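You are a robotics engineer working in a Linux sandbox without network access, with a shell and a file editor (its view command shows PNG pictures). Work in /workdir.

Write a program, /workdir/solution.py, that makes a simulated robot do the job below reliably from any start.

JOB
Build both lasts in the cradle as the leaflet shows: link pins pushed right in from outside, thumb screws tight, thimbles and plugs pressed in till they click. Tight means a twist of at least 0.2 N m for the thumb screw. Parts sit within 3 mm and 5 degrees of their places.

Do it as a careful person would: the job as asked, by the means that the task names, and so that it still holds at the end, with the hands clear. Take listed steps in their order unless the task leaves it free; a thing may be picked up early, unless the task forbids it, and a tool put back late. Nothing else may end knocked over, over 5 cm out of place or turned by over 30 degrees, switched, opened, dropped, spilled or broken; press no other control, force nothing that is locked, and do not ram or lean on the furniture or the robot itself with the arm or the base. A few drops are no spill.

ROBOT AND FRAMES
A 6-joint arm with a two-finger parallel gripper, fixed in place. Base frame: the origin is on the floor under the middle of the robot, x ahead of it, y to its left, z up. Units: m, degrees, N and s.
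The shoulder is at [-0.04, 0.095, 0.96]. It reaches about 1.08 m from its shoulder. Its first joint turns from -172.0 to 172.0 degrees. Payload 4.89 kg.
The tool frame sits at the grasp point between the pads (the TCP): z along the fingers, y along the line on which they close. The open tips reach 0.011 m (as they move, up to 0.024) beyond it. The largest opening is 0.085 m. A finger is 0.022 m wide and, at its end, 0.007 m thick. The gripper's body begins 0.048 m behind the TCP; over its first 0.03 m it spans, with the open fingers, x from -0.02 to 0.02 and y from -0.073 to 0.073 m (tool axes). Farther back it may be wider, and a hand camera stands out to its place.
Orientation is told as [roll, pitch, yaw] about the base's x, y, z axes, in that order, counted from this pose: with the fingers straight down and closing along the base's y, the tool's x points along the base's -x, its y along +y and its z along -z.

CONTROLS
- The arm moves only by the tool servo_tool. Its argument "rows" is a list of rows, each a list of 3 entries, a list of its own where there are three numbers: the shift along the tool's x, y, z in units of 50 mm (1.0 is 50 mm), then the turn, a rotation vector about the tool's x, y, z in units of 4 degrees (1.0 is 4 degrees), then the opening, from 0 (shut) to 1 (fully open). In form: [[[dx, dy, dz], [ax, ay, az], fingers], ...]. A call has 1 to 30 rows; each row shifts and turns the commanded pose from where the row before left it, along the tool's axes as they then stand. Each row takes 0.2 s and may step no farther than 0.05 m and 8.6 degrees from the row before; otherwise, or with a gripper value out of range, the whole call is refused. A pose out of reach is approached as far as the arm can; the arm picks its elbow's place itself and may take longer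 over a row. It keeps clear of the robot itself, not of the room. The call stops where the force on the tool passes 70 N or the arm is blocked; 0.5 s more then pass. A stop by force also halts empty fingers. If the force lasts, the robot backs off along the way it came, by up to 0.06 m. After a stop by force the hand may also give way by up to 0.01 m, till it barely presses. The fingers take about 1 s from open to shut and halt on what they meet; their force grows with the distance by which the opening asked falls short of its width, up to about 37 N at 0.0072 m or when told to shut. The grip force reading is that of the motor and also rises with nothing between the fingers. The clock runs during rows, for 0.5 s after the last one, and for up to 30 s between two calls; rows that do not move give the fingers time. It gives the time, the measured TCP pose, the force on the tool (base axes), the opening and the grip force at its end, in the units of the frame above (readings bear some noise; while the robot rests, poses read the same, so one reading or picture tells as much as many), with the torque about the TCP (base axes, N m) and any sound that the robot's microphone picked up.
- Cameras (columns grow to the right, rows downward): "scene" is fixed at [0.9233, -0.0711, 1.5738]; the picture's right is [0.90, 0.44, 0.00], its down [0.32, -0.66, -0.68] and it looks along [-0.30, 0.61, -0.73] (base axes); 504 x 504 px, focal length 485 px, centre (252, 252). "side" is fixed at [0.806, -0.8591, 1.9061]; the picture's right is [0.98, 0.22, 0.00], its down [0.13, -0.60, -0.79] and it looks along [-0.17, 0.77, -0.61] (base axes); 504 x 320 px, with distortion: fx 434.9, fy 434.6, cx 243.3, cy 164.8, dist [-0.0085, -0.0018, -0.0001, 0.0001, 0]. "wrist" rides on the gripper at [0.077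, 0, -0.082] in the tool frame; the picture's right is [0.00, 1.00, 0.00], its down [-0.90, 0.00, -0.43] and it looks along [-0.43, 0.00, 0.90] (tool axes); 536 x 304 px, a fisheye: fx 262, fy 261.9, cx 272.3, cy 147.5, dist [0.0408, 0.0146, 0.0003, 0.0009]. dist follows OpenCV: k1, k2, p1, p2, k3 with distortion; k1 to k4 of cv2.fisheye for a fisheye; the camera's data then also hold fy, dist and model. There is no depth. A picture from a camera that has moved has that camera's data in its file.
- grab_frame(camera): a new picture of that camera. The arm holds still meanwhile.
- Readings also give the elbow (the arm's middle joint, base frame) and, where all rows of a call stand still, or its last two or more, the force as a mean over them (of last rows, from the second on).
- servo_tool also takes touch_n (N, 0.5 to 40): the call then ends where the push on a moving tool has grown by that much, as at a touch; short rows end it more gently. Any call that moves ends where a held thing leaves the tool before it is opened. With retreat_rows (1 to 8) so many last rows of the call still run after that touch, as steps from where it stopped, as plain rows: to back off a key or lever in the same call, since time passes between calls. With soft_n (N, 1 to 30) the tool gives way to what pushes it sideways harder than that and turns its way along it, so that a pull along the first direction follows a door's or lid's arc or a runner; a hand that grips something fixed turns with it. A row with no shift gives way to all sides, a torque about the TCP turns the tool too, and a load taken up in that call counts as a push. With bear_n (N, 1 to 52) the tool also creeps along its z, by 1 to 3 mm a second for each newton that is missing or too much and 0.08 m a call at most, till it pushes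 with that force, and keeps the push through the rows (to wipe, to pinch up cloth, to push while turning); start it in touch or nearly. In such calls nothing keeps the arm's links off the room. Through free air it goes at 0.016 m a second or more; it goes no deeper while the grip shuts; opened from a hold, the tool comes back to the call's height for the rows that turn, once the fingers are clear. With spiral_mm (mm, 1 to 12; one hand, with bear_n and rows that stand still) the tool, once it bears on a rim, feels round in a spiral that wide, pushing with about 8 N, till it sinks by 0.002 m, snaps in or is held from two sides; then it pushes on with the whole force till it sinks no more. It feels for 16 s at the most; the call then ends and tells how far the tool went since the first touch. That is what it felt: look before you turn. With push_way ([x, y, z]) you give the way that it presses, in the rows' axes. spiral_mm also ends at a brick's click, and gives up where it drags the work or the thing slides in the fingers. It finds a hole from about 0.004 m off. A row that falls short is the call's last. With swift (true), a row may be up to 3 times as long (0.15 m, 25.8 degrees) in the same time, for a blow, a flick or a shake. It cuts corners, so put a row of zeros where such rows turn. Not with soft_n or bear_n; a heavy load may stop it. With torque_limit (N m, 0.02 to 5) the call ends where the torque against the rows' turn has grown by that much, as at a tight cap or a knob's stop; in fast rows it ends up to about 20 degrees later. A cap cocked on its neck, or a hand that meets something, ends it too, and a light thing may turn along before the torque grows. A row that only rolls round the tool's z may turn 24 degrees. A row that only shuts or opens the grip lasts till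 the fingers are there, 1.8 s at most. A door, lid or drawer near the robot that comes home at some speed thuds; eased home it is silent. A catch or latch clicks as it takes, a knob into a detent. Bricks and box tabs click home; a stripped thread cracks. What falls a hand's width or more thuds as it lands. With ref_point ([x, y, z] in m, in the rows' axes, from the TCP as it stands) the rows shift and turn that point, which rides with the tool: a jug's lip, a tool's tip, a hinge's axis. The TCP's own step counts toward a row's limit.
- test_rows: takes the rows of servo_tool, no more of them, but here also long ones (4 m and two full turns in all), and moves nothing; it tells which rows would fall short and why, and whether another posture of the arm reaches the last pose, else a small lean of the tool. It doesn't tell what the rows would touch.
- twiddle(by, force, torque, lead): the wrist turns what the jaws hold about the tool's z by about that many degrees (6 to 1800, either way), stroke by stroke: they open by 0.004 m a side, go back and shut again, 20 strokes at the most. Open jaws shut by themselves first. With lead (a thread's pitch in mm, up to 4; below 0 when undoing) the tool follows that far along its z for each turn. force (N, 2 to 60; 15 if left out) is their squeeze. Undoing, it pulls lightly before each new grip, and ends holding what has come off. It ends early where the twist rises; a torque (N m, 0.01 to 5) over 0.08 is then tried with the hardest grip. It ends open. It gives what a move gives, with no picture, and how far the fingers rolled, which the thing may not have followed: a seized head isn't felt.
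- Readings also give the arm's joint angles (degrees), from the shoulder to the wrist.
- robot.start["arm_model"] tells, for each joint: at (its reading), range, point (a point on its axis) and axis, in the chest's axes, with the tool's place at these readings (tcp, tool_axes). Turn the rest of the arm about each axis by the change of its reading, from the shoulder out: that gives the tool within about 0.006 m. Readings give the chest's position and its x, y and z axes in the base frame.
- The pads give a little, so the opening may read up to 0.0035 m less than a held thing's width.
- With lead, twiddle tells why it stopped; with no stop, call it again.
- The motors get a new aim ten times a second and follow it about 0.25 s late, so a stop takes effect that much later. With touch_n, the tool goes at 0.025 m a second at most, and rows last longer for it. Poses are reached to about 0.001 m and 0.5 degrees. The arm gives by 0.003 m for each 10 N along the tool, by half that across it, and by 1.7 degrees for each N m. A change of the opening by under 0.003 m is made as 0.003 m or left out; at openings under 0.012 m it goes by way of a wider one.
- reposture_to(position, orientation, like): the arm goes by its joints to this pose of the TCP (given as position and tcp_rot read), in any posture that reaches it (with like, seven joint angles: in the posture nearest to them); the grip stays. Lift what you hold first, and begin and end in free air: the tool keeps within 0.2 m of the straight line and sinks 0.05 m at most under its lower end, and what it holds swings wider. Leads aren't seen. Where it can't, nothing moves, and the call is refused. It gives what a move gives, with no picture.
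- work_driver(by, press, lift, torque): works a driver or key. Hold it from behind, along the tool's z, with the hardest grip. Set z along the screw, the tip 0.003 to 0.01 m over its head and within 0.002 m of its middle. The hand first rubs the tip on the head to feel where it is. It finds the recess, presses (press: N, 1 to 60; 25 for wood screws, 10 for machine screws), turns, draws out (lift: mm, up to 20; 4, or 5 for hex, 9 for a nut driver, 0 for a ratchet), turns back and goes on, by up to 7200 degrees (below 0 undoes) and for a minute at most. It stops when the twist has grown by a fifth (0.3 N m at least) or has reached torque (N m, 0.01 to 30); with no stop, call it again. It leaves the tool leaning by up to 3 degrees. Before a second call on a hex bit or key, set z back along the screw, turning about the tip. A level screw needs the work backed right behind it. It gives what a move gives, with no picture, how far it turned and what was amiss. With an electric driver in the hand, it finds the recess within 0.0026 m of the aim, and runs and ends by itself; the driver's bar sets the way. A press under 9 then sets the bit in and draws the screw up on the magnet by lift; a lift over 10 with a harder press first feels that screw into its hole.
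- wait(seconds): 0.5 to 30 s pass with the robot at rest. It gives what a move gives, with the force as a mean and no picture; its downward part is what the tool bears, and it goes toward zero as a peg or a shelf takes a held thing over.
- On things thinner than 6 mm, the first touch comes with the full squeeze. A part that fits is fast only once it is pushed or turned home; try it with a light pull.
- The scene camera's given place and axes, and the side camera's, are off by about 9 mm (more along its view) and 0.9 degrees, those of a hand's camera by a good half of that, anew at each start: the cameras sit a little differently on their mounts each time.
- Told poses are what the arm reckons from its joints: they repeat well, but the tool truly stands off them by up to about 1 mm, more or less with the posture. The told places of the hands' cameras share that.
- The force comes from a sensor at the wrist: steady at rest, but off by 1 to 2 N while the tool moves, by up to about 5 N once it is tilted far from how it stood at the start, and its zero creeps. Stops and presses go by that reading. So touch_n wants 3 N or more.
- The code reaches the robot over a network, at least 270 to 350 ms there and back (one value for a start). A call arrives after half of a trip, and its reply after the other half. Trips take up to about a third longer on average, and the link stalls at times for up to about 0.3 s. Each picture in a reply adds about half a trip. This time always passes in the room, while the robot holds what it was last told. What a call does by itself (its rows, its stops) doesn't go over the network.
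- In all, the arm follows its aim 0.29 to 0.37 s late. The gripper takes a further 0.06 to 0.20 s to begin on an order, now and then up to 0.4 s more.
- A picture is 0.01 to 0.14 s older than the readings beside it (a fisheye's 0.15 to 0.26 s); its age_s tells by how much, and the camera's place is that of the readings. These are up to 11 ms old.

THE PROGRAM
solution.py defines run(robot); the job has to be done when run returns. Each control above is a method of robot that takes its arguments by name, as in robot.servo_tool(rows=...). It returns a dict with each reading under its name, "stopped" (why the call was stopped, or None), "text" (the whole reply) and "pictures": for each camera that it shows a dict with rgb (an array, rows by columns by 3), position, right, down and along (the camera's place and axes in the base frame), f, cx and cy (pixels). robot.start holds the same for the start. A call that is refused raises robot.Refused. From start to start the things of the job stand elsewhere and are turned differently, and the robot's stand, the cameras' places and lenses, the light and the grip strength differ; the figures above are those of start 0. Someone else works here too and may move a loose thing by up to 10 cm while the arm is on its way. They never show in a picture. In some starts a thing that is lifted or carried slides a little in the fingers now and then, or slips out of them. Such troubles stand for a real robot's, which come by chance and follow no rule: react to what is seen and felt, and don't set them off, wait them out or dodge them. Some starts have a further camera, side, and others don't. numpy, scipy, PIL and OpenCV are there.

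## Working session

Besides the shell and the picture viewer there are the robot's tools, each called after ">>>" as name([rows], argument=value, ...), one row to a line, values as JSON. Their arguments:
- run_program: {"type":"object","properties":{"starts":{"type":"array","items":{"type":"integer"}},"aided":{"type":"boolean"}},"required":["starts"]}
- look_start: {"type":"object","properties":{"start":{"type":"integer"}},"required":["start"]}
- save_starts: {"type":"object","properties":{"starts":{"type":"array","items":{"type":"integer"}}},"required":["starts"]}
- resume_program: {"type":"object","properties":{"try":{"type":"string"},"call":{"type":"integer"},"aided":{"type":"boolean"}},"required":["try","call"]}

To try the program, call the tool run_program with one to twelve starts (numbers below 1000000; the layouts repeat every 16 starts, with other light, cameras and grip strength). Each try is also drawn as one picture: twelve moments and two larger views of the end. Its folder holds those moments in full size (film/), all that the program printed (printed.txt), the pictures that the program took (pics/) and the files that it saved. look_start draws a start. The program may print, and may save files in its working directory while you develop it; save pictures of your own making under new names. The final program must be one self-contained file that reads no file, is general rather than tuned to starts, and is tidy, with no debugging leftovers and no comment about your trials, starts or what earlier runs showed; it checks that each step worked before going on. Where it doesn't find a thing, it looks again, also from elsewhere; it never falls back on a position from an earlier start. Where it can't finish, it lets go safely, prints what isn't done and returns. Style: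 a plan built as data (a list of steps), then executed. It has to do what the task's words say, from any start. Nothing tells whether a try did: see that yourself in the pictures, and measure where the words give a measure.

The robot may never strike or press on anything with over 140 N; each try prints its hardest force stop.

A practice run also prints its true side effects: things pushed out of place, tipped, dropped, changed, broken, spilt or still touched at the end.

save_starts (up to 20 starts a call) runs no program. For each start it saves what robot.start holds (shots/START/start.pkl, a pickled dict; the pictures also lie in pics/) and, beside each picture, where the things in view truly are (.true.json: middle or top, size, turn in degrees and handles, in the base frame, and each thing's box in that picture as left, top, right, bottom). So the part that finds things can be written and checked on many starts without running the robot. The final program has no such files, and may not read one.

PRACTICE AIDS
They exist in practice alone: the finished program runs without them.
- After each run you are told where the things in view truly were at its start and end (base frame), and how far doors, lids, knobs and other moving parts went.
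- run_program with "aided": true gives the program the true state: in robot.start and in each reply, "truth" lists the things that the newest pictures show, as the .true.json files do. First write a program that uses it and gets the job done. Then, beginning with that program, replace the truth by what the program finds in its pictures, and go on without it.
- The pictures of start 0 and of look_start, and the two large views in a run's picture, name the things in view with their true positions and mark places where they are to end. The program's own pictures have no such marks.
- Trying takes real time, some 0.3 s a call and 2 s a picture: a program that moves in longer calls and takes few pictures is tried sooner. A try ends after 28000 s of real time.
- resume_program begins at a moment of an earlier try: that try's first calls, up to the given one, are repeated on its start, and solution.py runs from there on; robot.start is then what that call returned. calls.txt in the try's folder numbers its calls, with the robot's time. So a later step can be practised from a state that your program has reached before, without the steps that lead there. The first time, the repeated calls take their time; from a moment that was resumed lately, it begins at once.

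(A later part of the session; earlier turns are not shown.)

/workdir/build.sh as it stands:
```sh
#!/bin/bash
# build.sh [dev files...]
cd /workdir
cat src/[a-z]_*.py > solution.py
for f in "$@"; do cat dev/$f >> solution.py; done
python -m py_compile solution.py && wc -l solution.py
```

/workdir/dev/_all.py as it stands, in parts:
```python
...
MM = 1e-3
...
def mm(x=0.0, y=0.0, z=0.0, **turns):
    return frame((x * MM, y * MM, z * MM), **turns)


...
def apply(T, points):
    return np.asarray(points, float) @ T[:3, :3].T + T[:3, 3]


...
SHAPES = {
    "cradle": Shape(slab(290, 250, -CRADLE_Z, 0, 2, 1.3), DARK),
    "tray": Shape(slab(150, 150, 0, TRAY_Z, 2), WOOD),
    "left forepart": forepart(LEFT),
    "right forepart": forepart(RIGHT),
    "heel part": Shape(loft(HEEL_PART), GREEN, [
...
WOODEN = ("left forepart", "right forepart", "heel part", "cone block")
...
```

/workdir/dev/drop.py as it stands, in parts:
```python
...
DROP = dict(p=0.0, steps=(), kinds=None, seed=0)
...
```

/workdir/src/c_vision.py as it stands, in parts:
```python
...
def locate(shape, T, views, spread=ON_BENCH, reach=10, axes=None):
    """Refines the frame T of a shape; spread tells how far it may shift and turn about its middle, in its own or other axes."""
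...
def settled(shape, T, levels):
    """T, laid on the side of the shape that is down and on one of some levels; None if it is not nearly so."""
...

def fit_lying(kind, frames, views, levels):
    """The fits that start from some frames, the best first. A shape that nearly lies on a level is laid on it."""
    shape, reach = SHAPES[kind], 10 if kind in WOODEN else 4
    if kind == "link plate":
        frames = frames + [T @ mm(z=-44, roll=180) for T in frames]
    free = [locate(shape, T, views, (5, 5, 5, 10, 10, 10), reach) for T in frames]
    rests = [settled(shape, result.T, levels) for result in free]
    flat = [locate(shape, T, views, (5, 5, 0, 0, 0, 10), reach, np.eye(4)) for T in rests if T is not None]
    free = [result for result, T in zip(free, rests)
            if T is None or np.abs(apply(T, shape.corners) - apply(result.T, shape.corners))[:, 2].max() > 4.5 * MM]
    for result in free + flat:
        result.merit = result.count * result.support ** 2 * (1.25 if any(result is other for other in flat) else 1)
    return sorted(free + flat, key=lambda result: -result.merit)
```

```bash
cd /workdir && cat src/f_grips.py src/g_handling.py
```

```text
# ---------------------------------------------------------------- grips

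@dataclass(frozen=True)
class Handling:
    """How a kind of thing is held and brought to its seat, in mm."""
    hold: tuple           # x and z of the finger tips in the thing's frame, for building it in
    width: float          # between the pads, there
    opening: float        # of the fingers on their way in and out
    pinches: tuple        # further places to hold it by, as (point, closing direction, width)
    rests: tuple          # groups of attitudes in which it stays on the bench, the handiest first
    tip: tuple            # the point that has to find its place
    lead: float           # how far before its seat the thing may first touch
    aside: float = 0      # how far it keeps along x from its neighbour until then
    short: float = 0      # how far before its seat it is let go
    slack: float = 6      # how much earlier it may get there if it has slid in the fingers
    way: tuple = (0, 0, -1)


PIN_SLOPE = 5.06  # of a pin that lies on its head and its tip
UPRIGHT, ON_REAR, ON_FRONT = [frame()], [frame(pitch=-90)], [frame(pitch=90)]
ON_SIDE = [frame(roll=roll) for roll in (-97, 97)]
LYING = [mm(z=4, pitch=pitch) for pitch in (-90, 90)]  # a round thing is let go a little over the bench
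FOREPART_HANDLING = Handling((66, 4), 82, 85, (((66, 0, 13), Y, 82), ((104, 0, 18), Y, 77), ((13, 0, 20), Y, 55),
                                                ((38, 16, 25), Z, 50), ((38, -16, 25), Z, 50)),
                             (UPRIGHT, ON_REAR, ON_SIDE), (70, 0, 0), 24)
HANDLING = {
    "left forepart": FOREPART_HANDLING,
    "right forepart": FOREPART_HANDLING,
    "heel part": Handling((-55, 31), 54, 72, (((-52, 0, 36), Y, 55), ((-16, 0, 30), Y, 53), ((-19, 14, 25), Z, 50), ((-19, -14, 25), Z, 50)),
                          (UPRIGHT, ON_FRONT, ON_SIDE), (-50, 0, 0), 24, aside=-2.5),
    "cone block": Handling((38, 8), 41, 62, (((38, 0, 17), Y, 41), ((14, 0, 17), Y, 44), ((62, 0, 14), Y, 45), ((30, 5, 22), Z, 45), ((30, -5, 22), Z, 45)),
                           (UPRIGHT, ON_REAR, ON_SIDE), (40, 0, 0), 21, aside=2.5),
    "link plate": Handling((0, -14), 6, 20, (((0, 0, -22), X, 58), ((0, 0, -22), Z, 44), ((0, 0, -8), Y, 6), ((0, 0, -36), Y, 6),
                                             ((20, 0, -22), Y, 6), ((-20, 0, -22), Y, 6)),
                           (UPRIGHT, [frame(roll=90), frame(roll=-90)]), (0, 0, -44), 32),
    "link pin": Handling((-1.5, -8), 13.5, 24, (((6.5, 0, 0), Y, 13.5), ((30, 0, 0), Y, 5.5), ((30.5, 0, 0), X, 61)),
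                         ([frame(pitch=PIN_SLOPE)],), (61, 0, 0), 52, slack=3, way=(1, 0, 0)),
    "thumb screw": Handling((0, -10), 26, 40, (((0, 0, -6.5), Y, 26), ((0, 0, -24), Y, 14), ((0, 0, -28.5), Z, 57)),
                            (LYING,), (0, 0, -57), 25, short=5.5),
    "thimble": Handling((0, -9), 21, 35, (((0, 0, -3), Y, 21), ((0, 0, -20), Y, 13.6), ((0, 0, -18), Z, 36)),
                        (UPRIGHT, LYING), (0, 0, -36), 34, short=7),
    "plug": Handling((0, -6), 16, 30, (((0, 0, -7), Y, 16), ((0, 0, -11), Z, 22)),
                     (UPRIGHT, LYING), (0, 0, -22), 15, short=4, slack=4),
}
STEEPEST = 62  # the most that the tool leans


@dataclass(frozen=True, eq=False)
class Grip:
    T: np.ndarray    # the tool's frame in the thing's
    width: float
    opening: float
    cost: float
    usual: bool = False
    builds: bool = False

    def lowest(self, T):
        """The height of the hand's lowest corner with the thing at T."""
        return apply(T @ self.T, hand_boxes(self.width, self.opening)[1])[..., 2].min()

    def fouls(self, shape):
        """Whether the thing is in the way of the hand that is to hold it."""
        skin = apply(inv(self.T), shape.skin) / MM
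        return not self.usual and (within(skin, hand_boxes(self.opening)[0], 1) or within(skin, finger_boxes(self.width * MM), -3))

    def has_room(self, T, room):
        tool = T @ self.T
        return in_reach(shifted(tool, 0.05 * Z)) and room.admit(tool, self.width, self.opening)


def from_above(x, z, width, pitch=0):
    """The tool's frame with the lowest corner of its finger tips at x and z, in mm."""
    corner = 11 * abs(math.sin(math.radians(pitch)))
    return mm(x, 0, z + corner, pitch=pitch) @ FINGERS_DOWN @ frame((0, 0, -tip_reach(width * MM)))


@functools.cache
def grips_of(kind):
    """All ways of holding a kind of thing: the usual ones, and those for a thing that is hard to get at."""
    how, wooden = HANDLING[kind], kind in WOODEN
    grips = [Grip(from_above(how.hold[0], how.hold[1] + up, how.width, pitch), how.width, how.opening, abs(pitch) + up - 100, True, True)
             for pitch in (0, -8, 8, -16) for up in ((0, 7) if wooden else (0, 3, 4.5) if kind == "link pin" else (0,))]
    depths, sides = ((14, 7), (0, 6, -6)) if wooden else ((9, 6, 3.5, 1.2), (0, 5, -5, 9.5, -9.5))
    for rank, (point, closing, width) in enumerate(how.pinches):
        opening, tip = min(width + (16 if wooden else 11), FULL_OPENING / MM), tip_reach(width * MM) / MM
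        shifts = [(mm(side, 0, depth - tip, yaw=flip), 1.5 * (depths[0] - depth) + abs(side))
                  for depth, side, flip in itertools.product(depths, sides, (0, 180))]
        for pitch in np.arange(0, 360, 7.5):
            T = mm(*point) @ spin(90 * np.cross(Y, closing)) @ frame(pitch=pitch)
            grips += [Grip(T @ U, width, opening, cost + 15 * min(rank, 2), builds=rank == 0 and ROUND.get(kind) is Z) for U, cost in shifts]
    return grips


def twins(kind, T):
    """Frames at which a thing lies just as it does at T."""
    if kind not in ROUND:
        return [T, T @ frame(yaw=180)] if kind == "link plate" else [T]
    axis, level = ROUND[kind], np.cross(Z, T[:3, :3] @ ROUND[kind]) @ T[:3, :3]
    if norm(level) > 0.15:
        T = T @ spin(axis * math.degrees(math.atan2(np.cross(Y, level) @ axis, Y @ level)))
    return [T @ spin(axis * turn) for turn in (0, 180, 30, -30, 150, -150, 60, -60, 120, -120, 90, -90)]


def possible_grips(kind, T, goals, room, building):
    """The grips for which there is room at T and that suit a goal's attitude, as (frame, grip, goal), the best first."""
    grips = [grip for grip in grips_of(kind) if grip.builds or not building]
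    axes, costs = np.array([grip.T[:3, :3] for grip in grips]), np.array([grip.cost for grip in grips])
    ways = []
    for (rank, twin), goal in itertools.product(enumerate(twins(kind, T)), goals):
        early, late = (angle(axes[:, :, 2] @ U[:3, :3].T, -Z) for U in (twin, goal))
        slope = abs(90 - angle(axes[:, :, 1] @ twin[:3, :3].T, Z))
        total = costs + (early ** 2 + late ** 2) / 100 + slope + 2 * rank
        ways += [(total[k], twin, grips[k], goal) for k in np.flatnonzero((np.maximum(early, late) < STEEPEST) & (slope < 46))]
    for _, twin, grip, goal in sorted(ways, key=lambda way: way[0]):
        if (min(grip.lowest(twin), grip.lowest(goal)) > room.top[2, 3] + GROUND_GAP
                and grip.has_room(twin, room) and not grip.fouls(SHAPES[kind])):
            yield twin, grip, goal


def stands(kind, T):
    """Whether a wooden part stands upright on the bench."""
    return kind in WOODEN and angle(T[:3, 2], Z) < 1 and abs(T[2, 3] - BENCH_Z) < 3.5 * MM


def well_placed(kind, T):
    """Whether a thing lies so that its tilt is known well enough to build it in from there."""
    if kind == "link pin":
        return abs(angle(T[:3, 0], Z) - 90 - PIN_SLOPE) < 0.7
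    return kind not in WOODEN or stands(kind, T)


def direct_move(kind, T, seat, room):
    """How a thing can go straight from T to its seat, as (its frame, grip, its frame in the seat), or None."""
    short = HANDLING[kind].short * MM * Z
    for twin, grip, _ in itertools.islice(possible_grips(kind, T, [seat], room, True), 150):
        for goal in twins(kind, seat) if ROUND.get(kind) is Z else [seat]:
            if in_reach(shifted(goal @ grip.T, 0.05 * Z)) if grip.usual else grip.has_room(shifted(goal, short), room):
                return twin, grip, goal
    return None


def resting(kind, attitude, room):
    """The frame of a thing that rests in some attitude at the height of the bench, with its middle over the origin."""
    T = attitude @ frame(-SHAPES[kind].middle)
    return shifted(T, Z * (room.top[2, 3] + attitude[2, 3] - apply(T, SHAPES[kind].corners)[:, 2].min()))


def free_spots(kind, T, rest, room):
    """Frames at which a thing that rests so would be clear of all else, the handiest first."""
    shape, chart = SHAPES[kind], room.chart
    taken = (room.relief > 0) | (chart.x < -0.21) | (abs(chart.y) > 0.47)
    space = cv2.distanceTransform(np.uint8(~taken), cv2.DIST_L2, 5) * chart.CELL
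    chosen = (space > 0.02) & (chart.x < 0.11) & (np.indices(space.shape) % 4 == 0).all(0)
    places = chart.points(0)[chosen] * (1, 1, 0)
    costs = np.linalg.norm(places - apply(T, shape.middle) * (1, 1, 0), axis=1) - 2.5 * np.minimum(space[chosen], shape.radius + 0.05)
    turned = sorted((frame(yaw=heading(chart.T) + yaw) @ rest for yaw in range(0, 360, 30)), key=lambda U: norm(offset(T, U)[3:]))
    for place in places[costs.argsort()]:
        for spot in (shifted(U, place) for U in turned):
            if space[chart.cells(apply(spot, shape.skin))].min() > 0.008:
                yield spot


def detour(kind, T, seat, room, rests):
    """A move to the bench from where a thing can go on to its seat, by way of handier rests if need be, or None."""
    for level, attitudes in enumerate(rests):
        goals = [resting(kind, attitude, room) for attitude in attitudes]
        for twin, grip, rest in itertools.islice(possible_grips(kind, T, goals, room, False), 0, 25, 4):
            spots = (spot for spot in itertools.islice(free_spots(kind, twin, rest, room), 600) if grip.has_room(spot, room))
            for spot in itertools.islice(spots, 0, 40, 3):
                if (seat is None or well_placed(kind, spot) and direct_move(kind, spot, seat, room)
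                        or detour(kind, spot, seat, room, rests[:level])):
                    return twin, grip, spot
    return None


# ---------------------------------------------------------------- taking and placing

class Handler(Finder):
    """Takes things up, carries them and puts them in."""

    def __init__(self, hand):
        super().__init__(hand)
        self.grip, self.width, self.seen_in_hand = None, None, None

    def lose(self, thing, seat=None):
        """Forgets where a thing is, so that the next survey looks for it: first in this seat."""
        how = HANDLING[thing.kind]
        self.things.remove(thing)
        self.lost_at = thing.middle
        if seat is not None and thing.kind not in WOODEN:
            outs = np.arange(how.short, how.lead - 5, 7) if how.way[0] else (0, how.short)
            self.lost_in = [(thing.kind, seat @ frame(-np.array(how.way) * out * MM)) for out in outs]

    def inspect(self, thing):
        """Goes over a thing and measures where it lies."""
        how = HANDLING[thing.kind]
        if thing.unsure:
            result = self.examine(thing.kind, thing.middle, self.others(thing), [thing.T])
            if not result:
                self.lose(thing)
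                raise Trouble(f"the {thing.kind} is not where it was put")
            thing.T, thing.unsure = result.T, False
        if not (thing.tray or stands(thing.kind, thing.T)):
            return
        tool = thing.T @ from_above(*how.hold, how.width)
        if abs(last_joint(tool)) > 160:
            tool = tool @ frame(yaw=180)
        self.travel(pulled_in(shifted(tool, 0.1 * Z)), how.opening * MM)
        view = self.hand.look()
        if thing.tray:
            result = locate(thing.tray.shape, thing.tray.T, [view], (5, 5, 0, 0, 0, 3), 5)
            self.place_tray(thing.tray, result.T)
        else:
            result = locate(thing.shape, shifted(thing.T, Z * (self.top[2, 3] - thing.T[2, 3])), [view])
            thing.T = result.T
        if result.support < 0.6:
            raise Trouble(f"the {thing.kind} is not where it was")

    def miss(self, thing, tool, what):
        """Backs off from a grip that has failed."""
        self.hand.go(tool @ mm(z=-45), step=0.01)
        self.misses.append(tool)
        self.lose(thing)
        raise Trouble(f"the fingers {what} the {thing.kind}")

    def take(self, thing, grip):
        hand, tool = self.hand, thing.T @ grip.T
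        near = tool @ mm(z=-45)
        if norm(offset(hand.aim, near)[3:]) > 10 or norm((near - hand.aim)[:2, 3]) > 0.02:
            self.travel(self.raised(near), grip.opening * MM)
        if not hand.go(near, tool, opening=grip.opening * MM, step=0.005, touch_n=6):
            if norm(offset(hand.pose, tool)[:3]) > 3:
                self.miss(thing, tool, "met something on their way to")
            hand.shift(Z * (0.5 * MM + tip_reach(grip.width * MM) - tip_reach(grip.opening * MM)))
        hand.grip(0)
        if abs(hand.opening / MM - grip.width) > (8 if thing.kind in WOODEN else 3):
            hand.grip(grip.opening * MM)
            self.miss(thing, tool, "did not close on")
        # The pads centre the thing and square it up.
        self.in_hand = nudge(offset(hand.pose, tool) * (1, 0, 1, 0, 1, 0)) @ inv(grip.T)
        self.held, self.grip, self.width, self.seen_in_hand, thing.tray = thing, grip, hand.opening, None, None
        if grip.usual and stands(thing.kind, thing.T):
            view = hand.look()
            self.in_hand = inv(hand.pose) @ locate(thing.shape, thing.T, [view], (2, 2, 0, 0, 0, 0.3), 6).T
            self.seen_in_hand = inv(hand.pose) @ locate(thing.shape, self.load, [view], (8, 3, 8, 3, 8, 3), 6).T

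    def holding(self):
        return not self.hand.slipped and self.hand.opening > self.width - 4 * MM

    def check_hold(self):
        if not self.holding():
            raise Trouble(f"the {self.held.kind} slipped out of the fingers")

    def watch_load(self, view):
        """Follows a held wooden part if it has slid in the fingers."""
        self.check_hold()
        if self.seen_in_hand is not None:
            result = locate(self.held.shape, self.hand.pose @ self.seen_in_hand, [view], (8, 3, 8, 3, 8, 3), 16)
            if result.support > 0.5 and np.abs(result.values).max() > 1.3:
                seen = inv(self.hand.pose) @ result.T
                self.in_hand, self.seen_in_hand = seen @ inv(self.seen_in_hand) @ self.in_hand, seen

    @staticmethod
    def to_go(kind, T, seat):
        """How far the tip of a thing at T is before its place in a seat, and how far beside the way in, in mm."""
        tip, way = np.array(HANDLING[kind].tip) * MM, seat[:3, :3] @ HANDLING[kind].way
        miss = (apply(seat, tip) - apply(T, tip)) / MM
        return miss @ way, norm(np.cross(miss, way))

    def entered(self, kind, T, seat):
        """Whether a piece of hardware at T is part of the way into a seat."""
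        how, (left, beside) = HANDLING[kind], self.to_go(kind, T, seat)
        return kind not in WOODEN and left < how.lead - 6 and beside < 4 and angle(T[:3, :3] @ how.way, seat[:3, :3] @ how.way) < 8

    def line_up(self, T, way):
        """Brings the held thing to T, its tip as true across the way in as the arm can."""
        hand, tip = self.hand, np.array(HANDLING[self.held.kind].tip) * MM
        hand.go(T @ inv(self.in_hand), step=0.01)
        for _ in range(2):
            self.check_hold()
            miss = apply(T, tip) - apply(self.load, tip)
            miss -= way * (miss @ way)
            if np.abs(miss).max() < 0.5 * MM:
                break
            hand.shift(miss)

    def put_in(self, seat):
        """Slides the held thing into its seat, feeling round for it if it stops short."""
        hand, kind = self.hand, self.held.kind
        how = HANDLING[kind]
        way = seat[:3, :3] @ how.way
        before = shifted(seat, -way * how.lead * MM)
        if how.aside and not hand.go(before @ mm(how.aside) @ inv(self.in_hand), step=0.005, touch_n=5):
            raise Trouble(f"the {kind} met something on its way down")
        for spiral in (4, 6):
            if not self.entered(kind, self.load, seat):
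                self.line_up(before, way)
            hand.shift(way * (self.to_go(kind, self.load, seat)[0] - how.short + 2.5) * MM, step=0.0015, touch_n=5)
            self.check_hold()
            if self.to_go(kind, self.load, seat)[0] < how.short + 2.5:
                return
            if kind in WOODEN and locate(self.held.shape, seat, [hand.look()], (2, 2, 0, 0, 0, 1), 5).support > 0.7:
                return  # it has slid down in the fingers
            hand.go(rest=3, bear_n=7, spiral_mm=spiral, push_way=(way @ hand.pose[:3, :3]).tolist())
            self.check_hold()
            left, beside = self.to_go(kind, self.load, seat)
            if left < how.short + how.slack and beside < spiral + 2:
                return
            hand.shift(-way * max(how.lead - left, 3) * MM, step=0.003)
        raise Trouble(f"the {kind} does not go in")

    def let_go(self, T):
        hand, thing, self.held = self.hand, self.held, None
        thing.T = T
        hand.grip(self.grip.opening * MM)
        away = hand.aim @ mm(z=-45)
        hand.go(away, self.raised(away), step=0.025)
        return thing

    def set_down(self, spot):
        self.carry(shifted(spot, CARRY_HEIGHT * Z))
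        self.hand.shift(-(CARRY_HEIGHT + 0.005) * Z, step=0.0015, touch_n=4)
        self.check_hold()
        thing = self.let_go(spot)
        thing.unsure = not stands(thing.kind, spot)

    def make_room(self, thing, seat):
        """Moves aside one of the loose parts that keep the fingers from a thing."""
        def gap(other):
            return np.linalg.norm(other.corners[:, None] - apply(thing.T, thing.shape.skin[::4]), axis=2).min()

        def no_help(other):
            return not detour(thing.kind, thing.T, seat, self.obstacles(thing, other), HANDLING[thing.kind].rests)

        near = [other for other in self.others(thing) if other.kind in HANDLING and not other.built and gap(other) < 0.06]
        for other in sorted(near, key=lambda other: (no_help(other), other.kind == "thumb screw", gap(other))):
            self.inspect(other)
            move = detour(other.kind, other.T, None, self.obstacles(other), HANDLING[other.kind].rests)
            if move:
                other.T, grip, spot = move
                self.take(other, grip)
                thing.unsure = not (thing.tray or stands(thing.kind, thing.T))  # it may have leant on the other
                return self.set_down(spot)
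        self.misses.append(frame(thing.middle))
        self.lose(thing)
        raise Trouble(f"the {thing.kind} can't be gripped where it lies")

    def fetch(self, kind, side, seat):
        """Takes up a loose thing so that it can go to a seat, and tells the frame that it is to have there."""
        thing = max(self.loose(kind), key=lambda thing: (not (thing.tray or stands(kind, thing.T)),
                                                         side * thing.middle @ self.cradle[:3, 1]))
        for _ in range(6):
            self.inspect(thing)
            room = self.obstacles(thing)
            ready = thing.tray or self.entered(kind, thing.T, seat) or well_placed(kind, thing.T)
            direct = ready and direct_move(kind, thing.T, seat, room)
            move = direct or detour(kind, thing.T, seat, room, HANDLING[kind].rests)
            if not move:
                self.make_room(thing, seat)
                continue
            thing.T, grip, goal = move
            self.take(thing, grip)
            if direct:
                return goal
            self.set_down(goal)
        raise Trouble(f"the {kind} does not come to lie so that it can be built in")

    def free_hand(self, seat=None):
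        """Sets down what the hand still holds, or notes that it has slipped, and lifts the hand clear."""
        hand, thing = self.hand, self.held
        if thing and self.holding():
            room = self.obstacles(thing)
            attitude = min(itertools.chain(UPRIGHT, *HANDLING[thing.kind].rests), key=lambda U: (U @ self.grip.T)[2, 2])
            for spot in free_spots(thing.kind, self.load, resting(thing.kind, attitude, room), room):
                if self.grip.has_room(spot, room):
                    return self.set_down(spot)
        if thing:
            self.let_go(self.load)
            self.lose(thing, seat if seat is not None and norm(offset(seat, thing.T)[:3]) < 75 else None)
        hand.go(self.raised(hand.aim))
```

```bash
cd /workdir && cat src/h_job.py src/i_run.py; cat dev/drop.py dev/trace.py dev/spy.py; cat rl.sh lg.sh
```

```text
# ---------------------------------------------------------------- the job

FOREPART = {LEFT: "left forepart", RIGHT: "right forepart"}
TWIST = 0.35  # N m, for the thumb screws
# Where a last is pinched: x, y (outwards) and z of the middle between the finger tips, and the width there, in mm.
PINCHES = {"joint": (0, 0, 44, 48), "front pin": (10, 7.3, 32, 68.5), "rear pin": (-10, 7, 32, 66),
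           "toe": (100, -2.2, 23, 72.5), "heel": (-60, 0, 40, 50.5)}


class Builder(Handler):
    """The steps of the leaflet."""

    def __init__(self, hand):
        super().__init__(hand)
        self.bound_for, self.latest = None, None

    def part(self, kind, side):
        kind = FOREPART[side] if kind == "forepart" else kind
        return next((thing for thing in self.things if thing.side == side and thing.kind == kind), None)

    def nominal(self, side):
        return self.cradle @ mm(JOINT_X, side * LAST_Y)

    def joint(self, side):
        """The frame in the middle of the link plate's slot."""
        rear, front = apply(self.part("heel part", side).T, (-0.029, 0, 0)), apply(self.part("forepart", side).T, (0.029, 0, 0))
        return frame((rear + front) / 2, math.degrees(math.atan2(*(front - rear)[1::-1])))

    def seat(self, kind, side, host):
        """Where a thing belongs, going by the parts that are in."""
        if host is None:
            return self.nominal(side) @ mm(-0.5)
        base = self.joint(side) if host == "joint" else self.part(host, side).T
        if kind == "heel part":
            return self.nominal(side) @ mm(offset(self.nominal(side), base)[0] - 0.5)
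        if kind == "link pin":
            x, y = (PIN_X, 40.5) if host == "forepart" else (-PIN_X, 39.5)
            return base @ mm(x, side * y, PIN_Z, yaw=-90 * side)
        return base @ {"link plate": mm(z=66), "cone block": mm(CONE_X, 0, SHELF_Z), "thumb screw": mm(SCREW_X, 0, 101),
                       "thimble": mm(THIMBLE_X, 0, 101), "plug": mm(PLUG_X, side * PLUG_Y, 51)}[kind]

    def measure(self, side, view):
        """Refines the frames of a last's forepart and heel part, and gives those that don't show where they were."""
        covers = [thing.corners for thing in self.things if thing.built and thing.kind not in ("heel part", *FOREPART.values())]
        if self.held:
            covers.append(apply(self.load, self.held.shape.corners))
        view, unseen = view.without(covers), []
        for part in filter(None, (self.part("forepart", side), self.part("heel part", side))):
            result = locate(part.shape, part.T, [view], (2, 2, 0, 0, 0, 1.5), 5)
            if result.count > 20 and result.support > 0.4:
                part.T = result.T
            else:
                unseen.append(part)
        return unseen

    def look_at_last(self, side):
        target = self.nominal(side) @ mm(10, 0, SHELF_Z)
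        self.travel(vantage(target[:3, 3], 0.17, heading(target), 15), 0.06)
        return self.measure(side, self.hand.look())

    def undo(self, thing, why):
        """Gives up a thing that has turned out not to be in its seat."""
        self.lose(thing, thing.T)
        raise Trouble(f"the {thing.kind} {why}")

    def build_in(self, kind, side, host=None):
        how, seat = HANDLING[kind], self.seat(kind, side, host)
        self.bound_for = seat
        turn = inv(seat) @ self.fetch(kind, side, seat)
        if not self.entered(kind, self.load, seat):
            hover = 52 if how.aside else how.lead + 6
            self.carry(seat @ mm(how.aside) @ frame(-np.array(how.way) * hover * MM) @ turn)
            view = self.hand.look()
            self.watch_load(view)
            if how.short:
                self.measure(side, view)
                seat = self.seat(kind, side, host)
        self.hand.clicks = 0
        self.put_in(seat @ turn)
        self.latest = thing = self.let_go(seat)
        thing.built, thing.side, self.misses = True, side, []
        if kind in WOODEN and thing in self.look_at_last(side):
            self.undo(thing, "is not in its place")

    def square_up(self, side, *places):
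        """Pinches a last at some places. That brings it to the middle of its pegs and drives a pin right in."""
        hand = self.hand
        self.look_at_last(side)
        ahead = offset(self.nominal(side), self.joint(side))[0]
        for place in places:
            x, y, z, width = PINCHES[place]
            tool, wide = self.nominal(side) @ mm(ahead, side * y) @ from_above(x, z, width), min((width + 15) * MM, FULL_OPENING)
            self.travel(shifted(tool, 0.035 * Z), wide)
            if not hand.go(tool, step=0.003, touch_n=5):
                raise Trouble(f"the fingers met something at the {place}")
            hand.grip((width - 5) * MM)
            felt = hand.opening / MM
            if abs(ahead) > 0.7:
                hand.shift(-ahead * MM * self.cradle[:3, 0], step=0.0005, touch_n=10)
            hand.grip(wide)
            ahead = 0
            if abs(felt - width) > 3:
                raise Trouble(f"the last measures {felt:.0f} mm at the {place} instead of {width:.0f}")
        self.look_at_last(side)

    def push_home(self, side, place):
        try:
            self.square_up(side, place)
        except Trouble as trouble:
            self.undo(self.latest, f"is not right in: {trouble}")

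    def tighten(self):
        hand, screw = self.hand, self.latest
        self.travel(screw.T @ from_above(0, 25, 26), 0.038)
        rolled = 0
        for _ in range(5):
            down = min(rolled / 360 * THREAD_PITCH, 5)
            self.move(screw.T @ from_above(0, -5 - down, 26), opening=0.038, step=0.005)
            rolled += hand.twiddle(600, TWIST)
            if "torque asked for" in (hand.stopped or "") and rolled > 1000:
                return
        self.undo(screw, "does not come tight")

    def press(self):
        """Presses a plug or a thimble home with the shut finger tips."""
        hand, thing = self.hand, self.latest
        top = thing.T @ from_above(0, 0, 0)
        self.travel(shifted(top, 0.03 * Z))
        hand.grip(0)
        for push in (28, 40):
            if hand.go(shifted(top, 0.004 * Z), step=0.002, touch_n=push):
                hand.shift(-0.019 * Z, step=0.001, touch_n=push)
            proud = (hand.pose[2, 3] - top[2, 3]) / MM
            hand.go(shifted(top, 0.03 * Z), step=0.01)
            if hand.clicks and abs(proud) < 3:
                return
        if abs(proud) > 1.5:
            self.undo(thing, "does not click in")

    def check_last(self, side):
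        """Squares a last up, and checks that it stands in its place."""
        self.square_up(side, "toe", "heel", "rear pin", "front pin")
        for part in (self.part("forepart", side), self.part("heel part", side)):
            miss = offset(self.nominal(side) @ frame(part.shape.middle), part.T @ frame(part.shape.middle))
            if norm(miss[:2]) > 2.8 or norm(miss[3:]) > 4:
                raise Trouble(f"the {part.kind} stands {norm(miss[:2]):.1f} mm and {norm(miss[3:]):.1f} degrees off its place")

    def recover(self):
        """Frees the hand, and looks anew where everything is."""
        self.free_hand(self.bound_for)
        if self.cradle is not None:
            self.survey()
            for side in (LEFT, RIGHT):
                if self.part("forepart", side):
                    self.look_at_last(side)


# ---------------------------------------------------------------- the plan

SIDES = {LEFT: "left", RIGHT: "right"}
ATTEMPTS = 5


def make_plan():
    """The leaflet's steps, as (what it is for, [(action, details...), ...])."""
    def for_both(text, actions):
        return [(text.format(name), actions(side)) for side, name in SIDES.items()]

    put, square, push, tighten, press = Builder.build_in, Builder.square_up, Builder.push_home, Builder.tighten, Builder.press
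    plan = [("find the cradle", [(Builder.find_cradle,)]), ("find the parts", [(Builder.survey,)])]
    plan += for_both("set in the {} forepart", lambda side: [(put, FOREPART[side], side)])
    plan += for_both("set in the {} heel part", lambda side: [(put, "heel part", side, "forepart"), (square, side, "joint")])
    plan += for_both("put in the {} link plate", lambda side: [(put, "link plate", side, "joint"), (square, side, "joint")])
    plan += for_both("push in the {} front pin", lambda side: [(put, "link pin", side, "forepart"), (push, side, "front pin")])
    plan += for_both("push in the {} rear pin", lambda side: [(put, "link pin", side, "heel part"), (push, side, "rear pin")])
    plan += for_both("set on the {} cone block", lambda side: [(put, "cone block", side, "joint")])
    plan += for_both("tighten the {} thumb screw", lambda side: [(put, "thumb screw", side, "forepart"), (tighten,)])
    plan += for_both("press in the {} plug", lambda side: [(put, "plug", side, "forepart"), (press,)])
    plan += for_both("press in the {} thimble", lambda side: [(put, "thimble", side, "heel part"), (press,)])
    plan += for_both("square up the {} last", lambda side: [(Builder.check_last, side)])
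    return plan


def carry_out(builder, actions):
    """Does one step. After a trouble it looks again and goes on; from the top if the step's part is not in."""
    done, count = 0, sum(thing.built for thing in builder.things)
    for attempt in range(ATTEMPTS):
        try:
            if attempt:
                builder.recover()
            if sum(thing.built for thing in builder.things) == count:
                done = 0
            for action, *details in actions[done:]:
                action(builder, *details)
                done += 1
            return True
        except (Trouble, builder.hand.robot.Refused) as trouble:
            print(f"Trouble: {trouble}")
    return False


def run(robot):
    builder, plan = Builder(Hand(robot)), make_plan()
    while plan and carry_out(builder, plan[0][1]):
        plan.pop(0)
    for _ in range(2):
        with contextlib.suppress(Trouble, robot.Refused):
            builder.free_hand()
            break
    print("Not done: " + "; ".join(text for text, _ in plan) if plan else "Both lasts are built.")
# ---- lab: let go of the load on purpose part of the way, to practise the recovery
DROP = dict(p=0.0, steps=(), kinds=None, seed=0)
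_move = Bench.move
_done = set()
def move(self, *goals, **options):
    if sys._getframe(1).f_code.co_name == 'carry' and CUR['step'] not in _done:
        _done.add(CUR['step'])
        rng = np.random.default_rng([int(abs(self.cradle[0, 3])*1e5), CUR['step'], DROP['seed']])
        if CUR['step'] in DROP['steps'] or (rng.random() < DROP['p'] and (DROP['kinds'] is None or self.held.kind in DROP['kinds'])):
            k = int(np.clip(rng.uniform(0.1, 1.1)*len(goals), 2, len(goals)-1)); h = self.hand
            _move(self, *goals[:k], **options, rest=0)
            m = apply(self.load, self.held.shape.middle); log('DROP', self.held.kind, f'[{CUR["spy"].n}]', k, len(goals), 'at', _c(m))
            h.go(goals[k], opening=min(0.085, self.width+0.012), rest=3); h.grip(0); h.slipped = True
            raise Trouble('dropped for practice')
    _move(self, *goals, **options)
Bench.move = move
# ---- tracing
import sys
NAMES = {'thimble':'steel thimble','plug':'size plug'}
CUR = {}
def _kind(shape): return next((k for k, s in SHAPES.items() if s is shape), '?')
def _truth_of(kind, middle):
    c = [t for t in (CUR['spy'].truth or []) if t['name'] == NAMES.get(kind, kind)]
    return min(c, key=lambda t: norm(np.array(t['centre'])-middle)) if c else None
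def _c(p): return (apply(inv(CUR['b'].cradle), p)*1000).round().astype(int).tolist()
def _err(kind, T):
    m = apply(T, SHAPES[kind].middle); t = _truth_of(kind, m)
    return '' if t is None else 'err %s %.1f tilt %s' % (((m-t['centre']) @ T[:3,:3]*1000).round(1), wrap(heading(T)-t['yaw']), t['tilt'])
_locate = locate
def locate(shape, T, views, *a, **k):
    r = _locate(shape, T, views, *a, **k)
    who = sys._getframe(1).f_code.co_name
    if who not in ('search', '<listcomp>', 'fit_lying'):
        log(f"  fit {who} {_kind(shape)} v={r.values.round(1)} s={r.support:.2f} n={r.count} e={r.error:.2f} at {offset(CUR['b'].cradle, r.T)[[0,1,5]].round(1)} {_err(_kind(shape), r.T)}")
    return r
_fit_lying = fit_lying
def fit_lying(kind, *a, **k):
    rs = _fit_lying(kind, *a, **k); CUR['fits'] = rs
    return rs
_guesses = guesses
def guesses(kind, point, views, things, turns):
    t0 = time.process_time(); rs = _guesses(kind, point, views, things, turns); r = sorted(rs, key=lambda p: -p[0])
    log(f"  guess {kind} near {_c(point)} views {len(views)} best {r[0][0]:.2f} at {_c(apply(r[0][1], SHAPES[kind].middle))} {time.process_time()-t0:.0f}s")
    return rs
_look = Hand.look
def look(self):
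    v = _look(self); b = CUR['b']; d = CUR['spy'].pics[-1]
    d['who'] = sys._getframe(1).f_code.co_name
    if b.held:
        d['held'] = b.held.kind; d['in_hand'] = b.in_hand
        m = apply(b.load, b.held.shape.middle); t = _truth_of(b.held.kind, m)
        if t: 
            e = (t['centre']-m) @ self.pose[:3,:3]*1000
            log(f"  HELD {b.held.kind} [{CUR['spy'].n}] truth-belief in tool {e.round(1)} tilt {t['tilt']}" + (' SLID' if norm(e) > 2.5 else ''))
    return v
Hand.look = look
def _wrap(cls, name, before=None, after=None):
    f = getattr(cls, name)
    def g(self, *a, **k):
        if before: before(self, *a, **k)
        r = f(self, *a, **k)
        if after: after(self, *a, **k)
        return r
    g.__name__ = name
    setattr(cls, name, g)
def _lined(self, T, way):
    tip = np.array(HANDLING[self.held.kind].tip)*MM
    log('  lined', offset(T @ frame(tip), self.load @ frame(tip)).round(1))
_wrap(Handler, 'line_up', after=_lined)
_wrap(Handler, 'let_go', before=lambda s, T: log('  letgo', s.held.kind, offset(T, s.load).round(1), 'at', _c(apply(T, s.held.shape.middle))))
_wrap(Handler, 'take', before=lambda s, t, g: log(f"  TAKE {t.kind} at {_c(t.middle)} w={g.width} cost={g.cost:.0f} lean={angle((t.T@g.T)[:3,2],-Z):.0f} {_err(t.kind, t.T)}"))
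_wrap(Finder, 'survey', before=lambda s: log('  SURVEY', CUR['spy'].n, dict(s.missing()) if s.loose('tray') else ''))
_wrap(Handler, 'make_room', before=lambda s, t, g: log('  MAKE ROOM', t.kind))
_examine = Finder.examine
CASES = []
def examine(self, kind, point, things, hints=()):
    n = CUR['spy'].n; r = _examine(self, kind, point, things, hints)
    q = r or next(iter(CUR.pop('fits', [])), None)
    if q: log(f"  LYING {kind} {'' if r else 'NO '}s={q.support:.2f} n={q.count} at {_c(apply(q.T, SHAPES[kind].middle))} z-axis {q.T[:3,2].round(2)} {_err(kind, q.T)}")
    CASES.append(dict(kind=kind, point=point, things=[(t.kind, t.T.copy()) for t in things], hints=list(hints), first=n, last=CUR['spy'].n, T=r and r.T, truth=CUR['spy'].truth))
    pickle.dump(CASES, open('cases.pkl', 'wb'))
    return r
Finder.examine = examine
_Trouble_init = Trouble.__init__
def _init(self, *a): log('TROUBLE', f"[{CUR['spy'].n}]", *a); _Trouble_init(self, *a)
Trouble.__init__ = _init
def snap(b, index):
    ix = lambda t: b.things.index(t) if t in b.things else None
    things = [{k: (('ref', ix(v)) if isinstance(v, Thing) else v) for k, v in vars(t).items()} for t in b.things]
    own = {k: (('ref', ix(v)) if isinstance(v, Thing) else vars(v) if isinstance(v, Grip) else v) for k, v in vars(b).items() if k not in ('hand', 'things')}
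    hand = {k: v for k, v in vars(b.hand).items() if k in ('white', 'mount', 'aim', 'asked', 'clicks')}
    pickle.dump(dict(index=index, things=things, own=own, hand=hand, white=b.hand.white, mount=b.hand.mount, cradle=b.cradle), open(f"state_{CUR['spy'].n}.pkl", 'wb'))
def restore(b, path):
    s = pickle.load(open(path, 'rb'))
    b.things = [Thing(d['kind'], d['T']) for d in s['things']]
    de = lambda v: b.things[v[1]] if isinstance(v, tuple) and len(v) == 2 and isinstance(v[0], str) and v[0] == 'ref' else v
    for t, d in zip(b.things, s['things']):
        vars(t).update({k: de(v) for k, v in d.items()})
        if t.in_tray is not None: t.in_tray = [U for k, U in IN_TRAY + TRAY_FITTINGS if np.allclose(U, t.in_tray)][0]
    vars(b).update({k: de(v) for k, v in s['own'].items()}); vars(b.hand).update(s['hand'])
    b.misses = []
    if b.grip: b.grip = Grip(**b.grip)
    return s['index']
def report(b):
    for t in CUR['spy'].truth or []:
        p = apply(inv(b.cradle), t['centre'])*1000
        if abs(p[0]) < 150 and abs(p[1]) < 130: log('  TRUTH', t['name'], p.round(1), 'yaw', round(wrap(t['yaw']-heading(b.cradle))), 'tilt', t['tilt'])
def run(robot):
    first = RESUME[1] if RESUME else 0
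    spy = Spy(robot, first); b = Builder(Hand(spy)); CUR.update(spy=spy, b=b)
    plan = make_plan(); start = restore(b, f'/workdir/runs/{RESUME[0]}/state_{first}.pkl') if RESUME else 0
    try:
        if BEFORE: BEFORE(b)
        for i, (text, actions) in list(enumerate(plan))[start:STOP]:
            log(f"== STEP {i} [{spy.n}] {text}"); snap(b, i); spy.save(); CUR['step'] = i
            if not carry_out(b, actions):
                print('NOT DONE', text); log('== GAVE UP'); break
        b.free_hand()
        if AFTER: AFTER(b)
        if b.cradle is not None and STOP is None:
            b.look_from(vantage(apply(b.cradle, (0, 0, 0.03)), 0.28, heading(b.cradle), 15)); log('== END'); report(b)
    except Exception: log(traceback.format_exc()); print(traceback.format_exc()[-400:])
    finally: spy.save()
RESUME = STOP = AFTER = BEFORE = None
# ---------------------------------------------------------------- DEV HARNESS
import pickle, time, traceback
np.set_printoptions(precision=2, suppress=True, linewidth=200)
_log = None
def log(*a):
    global _log
    if _log is None: _log = open('log.txt', 'w')
    print(*a, file=_log, flush=True)
class Spy:
    def __init__(s, robot, first=0, verbose=True):
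        s.r = robot; s.start = robot.start; s.Refused = robot.Refused; s.n = first; s.pics = []; s.verbose = verbose; s.truth = robot.start.get('truth'); s.tag = ''
        s.last = robot.start
    def __getattr__(s, name):
        f = getattr(s.r, name)
        def call(**kw):
            rep = f(**kw); s.n += 1
            if rep.get('truth'): s.truth = rep['truth']
            if name == 'grab_frame':
                d = dict(rep['pictures'][kw['camera']]); d.update(n=s.n, camera=kw['camera'], tag=s.tag, truth=rep.get('truth'), tcp=s.last['position'], tcp_rot=s.last['tcp_rot'], opening=s.last['opening'])
                s.pics.append(d)
                if s.verbose: log(f'   [{s.n}] picture {len(s.pics)-1}')
            elif name != 'test_rows':
                s.last = rep
                if s.verbose:
                    opts = {k: (np.round(v, 2).tolist() if not isinstance(v, bool) else v) for k, v in kw.items() if k != 'rows'}
                    extra = ' / '.join(l for l in rep['text'].splitlines() if l and l.split(':')[0] not in ('time_s','position','tcp_rot','force','moment','opening','grip_force','joint angles','elbow','chest position','chest axes',"joints allow a turn about the tool's z of"))
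                    log(f"   [{s.n}] {rep['time_s']:.0f}s {name[:5]} {len(kw.get('rows', []))} {opts or ''} p={np.round(np.array(rep['position'])*1000,1).tolist()} r={rep['tcp_rot']} F={rep['force']} M={rep['moment']} o={rep['opening']*1000:.1f} g={rep['grip_force']} {extra}")
            return rep
        return call
    def save(s):
        pickle.dump(s.pics, open('pics.pkl', 'wb'))
#!/bin/bash
# rl.sh run : recovery log, only steps with trouble
python3 - "$@" <<'PY'
import sys,re
for run in sys.argv[1:]:
    print('#####',run)
    steps=re.split(r'(?m)^(?=== )',open(f'/workdir/runs/{run}/log.txt').read())
    for s in steps:
        if 'TROUBLE' in s or 'Traceback' in s:
            out=[l for l in s.splitlines() if not re.match(r'   \[|  (fit (measure|take|watch|inspect)|lined|HELD)|TROUBLE.*practice',l)]
            out=[re.sub(r' +',' ',l).replace('the arm did not get to where it was sent ','').replace('; the commanded pose is now the measured one','')[:150] for l in out]
            out=[l for k,l in enumerate(out) if not (l.startswith(' guess') and k+1<len(out) and out[k+1].startswith(' guess') and l.split(' best ')[1].split(' at ')[1].rsplit(' ',1)[0] in out[k+1])]
            print('\n'.join(out[:int(__import__('os').environ.get('N',26))]))
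PY
#!/bin/bash
# lg.sh run_dir from_pattern : compact log
sed -n "/$2/,\$p" /workdir/runs/$1/log.txt | grep -v "\] picture" | sed 's/mean force: \[[^]]*\]//; s/ servo / /; s/the force on the tool changed by as much as was asked; the commanded pose now lies where it stopped/TOUCH/; s/the force on the tool changed by as much as was asked; the commanded pose now lies on[^/]*/TOUCH2/; s/ M=\[[^]]*\]//; s/stopped in row/row/; s/, /,/g; s/  */ /g' | cut -c1-${3:-230}
```

```bash
cd /workdir && python - <<'EOF'
import re
p='src/c_vision.py'; s=open(p).read()
old=s[s.index("def fit_lying"):]
new='''def fit_lying(kind, frames, views, levels):
    """The fits that start from some frames, free or laid on a level, the best first."""
    shape, reach = SHAPES[kind], 10 if kind in WOODEN else 4
    if kind == "link plate":
        frames = frames + [T @ mm(z=-44, roll=180) for T in frames]
    free = [locate(shape, T, views, (5, 5, 5, 10, 10, 10), reach) for T in frames]
    rests = [settled(shape, result.T, levels) for result in free]
    flat = [locate(shape, T, views, (5, 5, 0, 0, 0, 10), reach, np.eye(4)) for T in rests if T is not None]
    if kind == "link pin":  # too thin to tell its slope by its outline
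        free = [result for result, T in zip(free, rests)
                if T is None or np.abs(apply(T, shape.corners) - apply(result.T, shape.corners))[:, 2].max() > 4.5 * MM]
    for fits, credit in ((free, 1), (flat, 1.25)):
        for result in fits:
            result.merit = credit * result.count * result.support ** 2
    return sorted(free + flat, key=lambda result: -result.merit)


'''
s=s.replace(old,new); open(p,'w').write(s)
EOF
cat > dev/cfg.py <<'EOF'
DROP.update(p=0.75, seed=2, kinds=("link pin",)); STOP=12
EOF
./build.sh spy.py trace.py drop.py cfg.py
```

```text
1986 solution.py
```

>>> run_program(starts=[1,5,9], aided=true)

```text
start 1: the program ran to its end; ended at 1221 s after 441 calls; force stops 0; side effects: none; picture: runs/028_start1/film.png
truly, at the start (base frame, m): left forepart middle [0.365, 0.751, 0.768], turned 54.0 degrees; heel part middle [0.228, 0.633, 0.787], turned 48.0 degrees; cone block middle [0.265, 0.864, 0.763], turned 69.0 degrees; link plate middle [0.14, 0.673, 0.772], turned 43.0 degrees; link pin middle [0.068, 0.738, 0.774], turned -47.0 degrees; link pin middle [0.1, 0.705, 0.774], turned -47.0 degrees; right forepart middle [0.65, 0.45, 0.768], turned 53.0 degrees; heel part middle [0.534, 0.324, 0.787], turned 30.0 degrees; cone block middle [0.79, 0.401, 0.763], turned 55.0 degrees; link plate middle [0.718, 0.164, 0.772], turned 56.0 degrees; link pin middle [0.634, 0.212, 0.774], turned -34.0 degrees; link pin middle [0.672, 0.186, 0.774], turned -34.0 degrees; thumb screw middle [0.13, 0.793, 0.774], turned -47.0 degrees; steel thimble middle [0.162, 0.759, 0.764], turned -47.0 degrees; size plug middle [0.193, 0.726, 0.763], turned -47.0 degrees; thumb screw middle [0.682, 0.278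, 0.774], turned -34.0 degrees
truly, at the end (base frame, m): left forepart middle [0.457, 0.646, 0.776], turned 45.0 degrees; heel part middle [0.369, 0.559, 0.795], turned 45.0 degrees; cone block middle [0.265, 0.864, 0.763], turned 69.0 degrees; link plate middle [0.403, 0.593, 0.792], turned 45.0 degrees; link pin middle [0.407, 0.614, 0.783], turned 46.0 degrees; link pin middle [0.383, 0.587, 0.783], turned -135.0 degrees; right forepart middle [0.54, 0.563, 0.776], turned 45.0 degrees; heel part middle [0.454, 0.476, 0.795], turned 45.0 degrees; cone block middle [0.79, 0.401, 0.763], turned 55.0 degrees; link plate middle [0.487, 0.509, 0.792], turned 46.0 degrees; link pin middle [0.482, 0.49, 0.783], turned -134.0 degrees; link pin middle [0.508, 0.514, 0.783], turned 43.0 degrees; thumb screw middle [0.13, 0.793, 0.774], turned -47.0 degrees; steel thimble middle [0.162, 0.759, 0.764], turned -47.0 degrees; size plug middle [0.192, 0.726, 0.763], turned -47.0 degrees; thumb screw middle [0.682, 0.278, 0.774], turned -34.0 degrees
Trouble: dropped for practice
Trouble: dropped for practice
Trouble: dropped for practice
Trouble: dropped for practice

start 5: the program ran to its end; ended at 2382 s after 837 calls; force stops 0; side effects: last pin l1 on the floor; picture: runs/028_start5/film.png
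truly, at the start (base frame, m): left forepart middle [0.416, 0.821, 0.768], turned 41.0 degrees; heel part middle [0.267, 0.7, 0.787], turned 69.0 degrees; cone block middle [0.3, 0.886, 0.763], turned 19.0 degrees; link plate middle [0.139, 0.748, 0.772], turned 38.0 degrees; link pin middle [0.075, 0.82, 0.774], turned -52.0 degrees; link pin middle [0.103, 0.784, 0.774], turned -52.0 degrees; right forepart middle [0.704, 0.505, 0.768], turned 51.0 degrees; heel part middle [0.485, 0.371, 0.787], turned 150.0 degrees; cone block middle [0.795, 0.389, 0.763], turned 57.0 degrees; link plate middle [0.657, 0.251, 0.772], turned 51.0 degrees; link pin middle [0.578, 0.306, 0.774], turned -39.0 degrees; link pin middle [0.614, 0.277, 0.774], turned -39.0 degrees; thumb screw middle [0.142, 0.868, 0.774], turned -52.0 degrees; steel thimble middle [0.17, 0.831, 0.764], turned -52.0 degrees; size plug middle [0.198, 0.795, 0.763], turned -52.0 degrees; thumb screw middle [0.631, 0.368, 0.774], turned -39.0 degrees
truly, at the end (base frame, m): left forepart middle [0.493, 0.682, 0.776], turned 46.0 degrees; heel part middle [0.404, 0.594, 0.795], turned 45.0 degrees; cone block middle [0.3, 0.886, 0.763], turned 19.0 degrees; link plate middle [0.439, 0.628, 0.792], turned 45.0 degrees; link pin middle [0.444, 0.65, 0.783], turned -134.0 degrees; link pin middle [-0.028, 0.443, 0.005], turned -91.0 degrees; right forepart middle [0.574, 0.597, 0.776], turned 45.0 degrees; heel part middle [0.488, 0.51, 0.795], turned 45.0 degrees; cone block middle [0.795, 0.389, 0.763], turned 57.0 degrees; link plate middle [0.522, 0.544, 0.792], turned 45.0 degrees; link pin middle [0.418, 0.623, 0.783], turned -137.0 degrees; link pin middle [0.543, 0.548, 0.783], turned 44.0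 degrees; thumb screw middle [0.142, 0.868, 0.774], turned -52.0 degrees; steel thimble middle [0.17, 0.831, 0.764], turned -52.0 degrees; size plug middle [0.197, 0.795, 0.763], turned -52.0 degrees; thumb screw middle [0.631, 0.368, 0.774], turned -39.0 degrees
Trouble: dropped for practice
Trouble: dropped for practice
Trouble: dropped for practice
Trouble: the link pin can't be gripped where it lies
Trouble: the link pin can't be gripped where it lies
Trouble: the link pin can't be gripped where it lies
Trouble: the link pin can't be gripped where it lies
NOT DONE push in the right rear pin

start 9: the program ran to its end; ended at 1000 s after 359 calls; force stops 0; side effects: none; picture: runs/028_start9/film.png
truly, at the start (base frame, m): left forepart middle [0.444, 0.706, 0.768], turned 42.0 degrees; heel part middle [0.297, 0.554, 0.787], turned 27.0 degrees; cone block middle [0.355, 0.805, 0.763], turned 34.0 degrees; link plate middle [0.242, 0.625, 0.772], turned 53.0 degrees; link pin middle [0.161, 0.678, 0.774], turned -37.0 degrees; link pin middle [0.198, 0.65, 0.774], turned -37.0 degrees; right forepart middle [0.726, 0.408, 0.768], turned 47.0 degrees; heel part middle [0.623, 0.313, 0.787], turned -136.0 degrees; cone block middle [0.815, 0.293, 0.763], turned 72.0 degrees; link plate middle [0.716, 0.084, 0.772], turned 47.0 degrees; link pin middle [0.64, 0.144, 0.774], turned -43.0 degrees; link pin middle [0.674, 0.113, 0.774], turned -43.0 degrees; thumb screw middle [0.213, 0.742, 0.774], turned -37.0 degrees; steel thimble middle [0.25, 0.714, 0.764], turned -37.0 degrees; size plug middle [0.286, 0.687, 0.763], turned -37.0 degrees; thumb screw middle [0.698, 0.203, 0.774], turned -43.0 degrees
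truly, at the end (base frame, m): left forepart middle [0.528, 0.575, 0.776], turned 45.0 degrees; heel part middle [0.44, 0.489, 0.795], turned 45.0 degrees; cone block middle [0.355, 0.805, 0.763], turned 34.0 degrees; link plate middle [0.474, 0.522, 0.792], turned 45.0 degrees; link pin middle [0.478, 0.544, 0.783], turned -134.0 degrees; link pin middle [0.454, 0.516, 0.783], turned -136.0 degrees; right forepart middle [0.61, 0.493, 0.776], turned 45.0 degrees; heel part middle [0.525, 0.404, 0.795], turned 45.0 degrees; cone block middle [0.815, 0.293, 0.763], turned 72.0 degrees; link plate middle [0.558, 0.438, 0.792], turned 45.0 degrees; link pin middle [0.553, 0.418, 0.783], turned 47.0 degrees; link pin middle [0.579, 0.443, 0.783], turned 44.0 degrees; thumb screw middle [0.213, 0.742, 0.774], turned -37.0 degrees; steel thimble middle [0.25, 0.714, 0.764], turned -37.0 degrees; size plug middle [0.285, 0.686, 0.763], turned -37.0 degrees; thumb screw middle [0.698, 0.202, 0.774], turned -42.0 degrees
Trouble: dropped for practice
Trouble: dropped for practice
```

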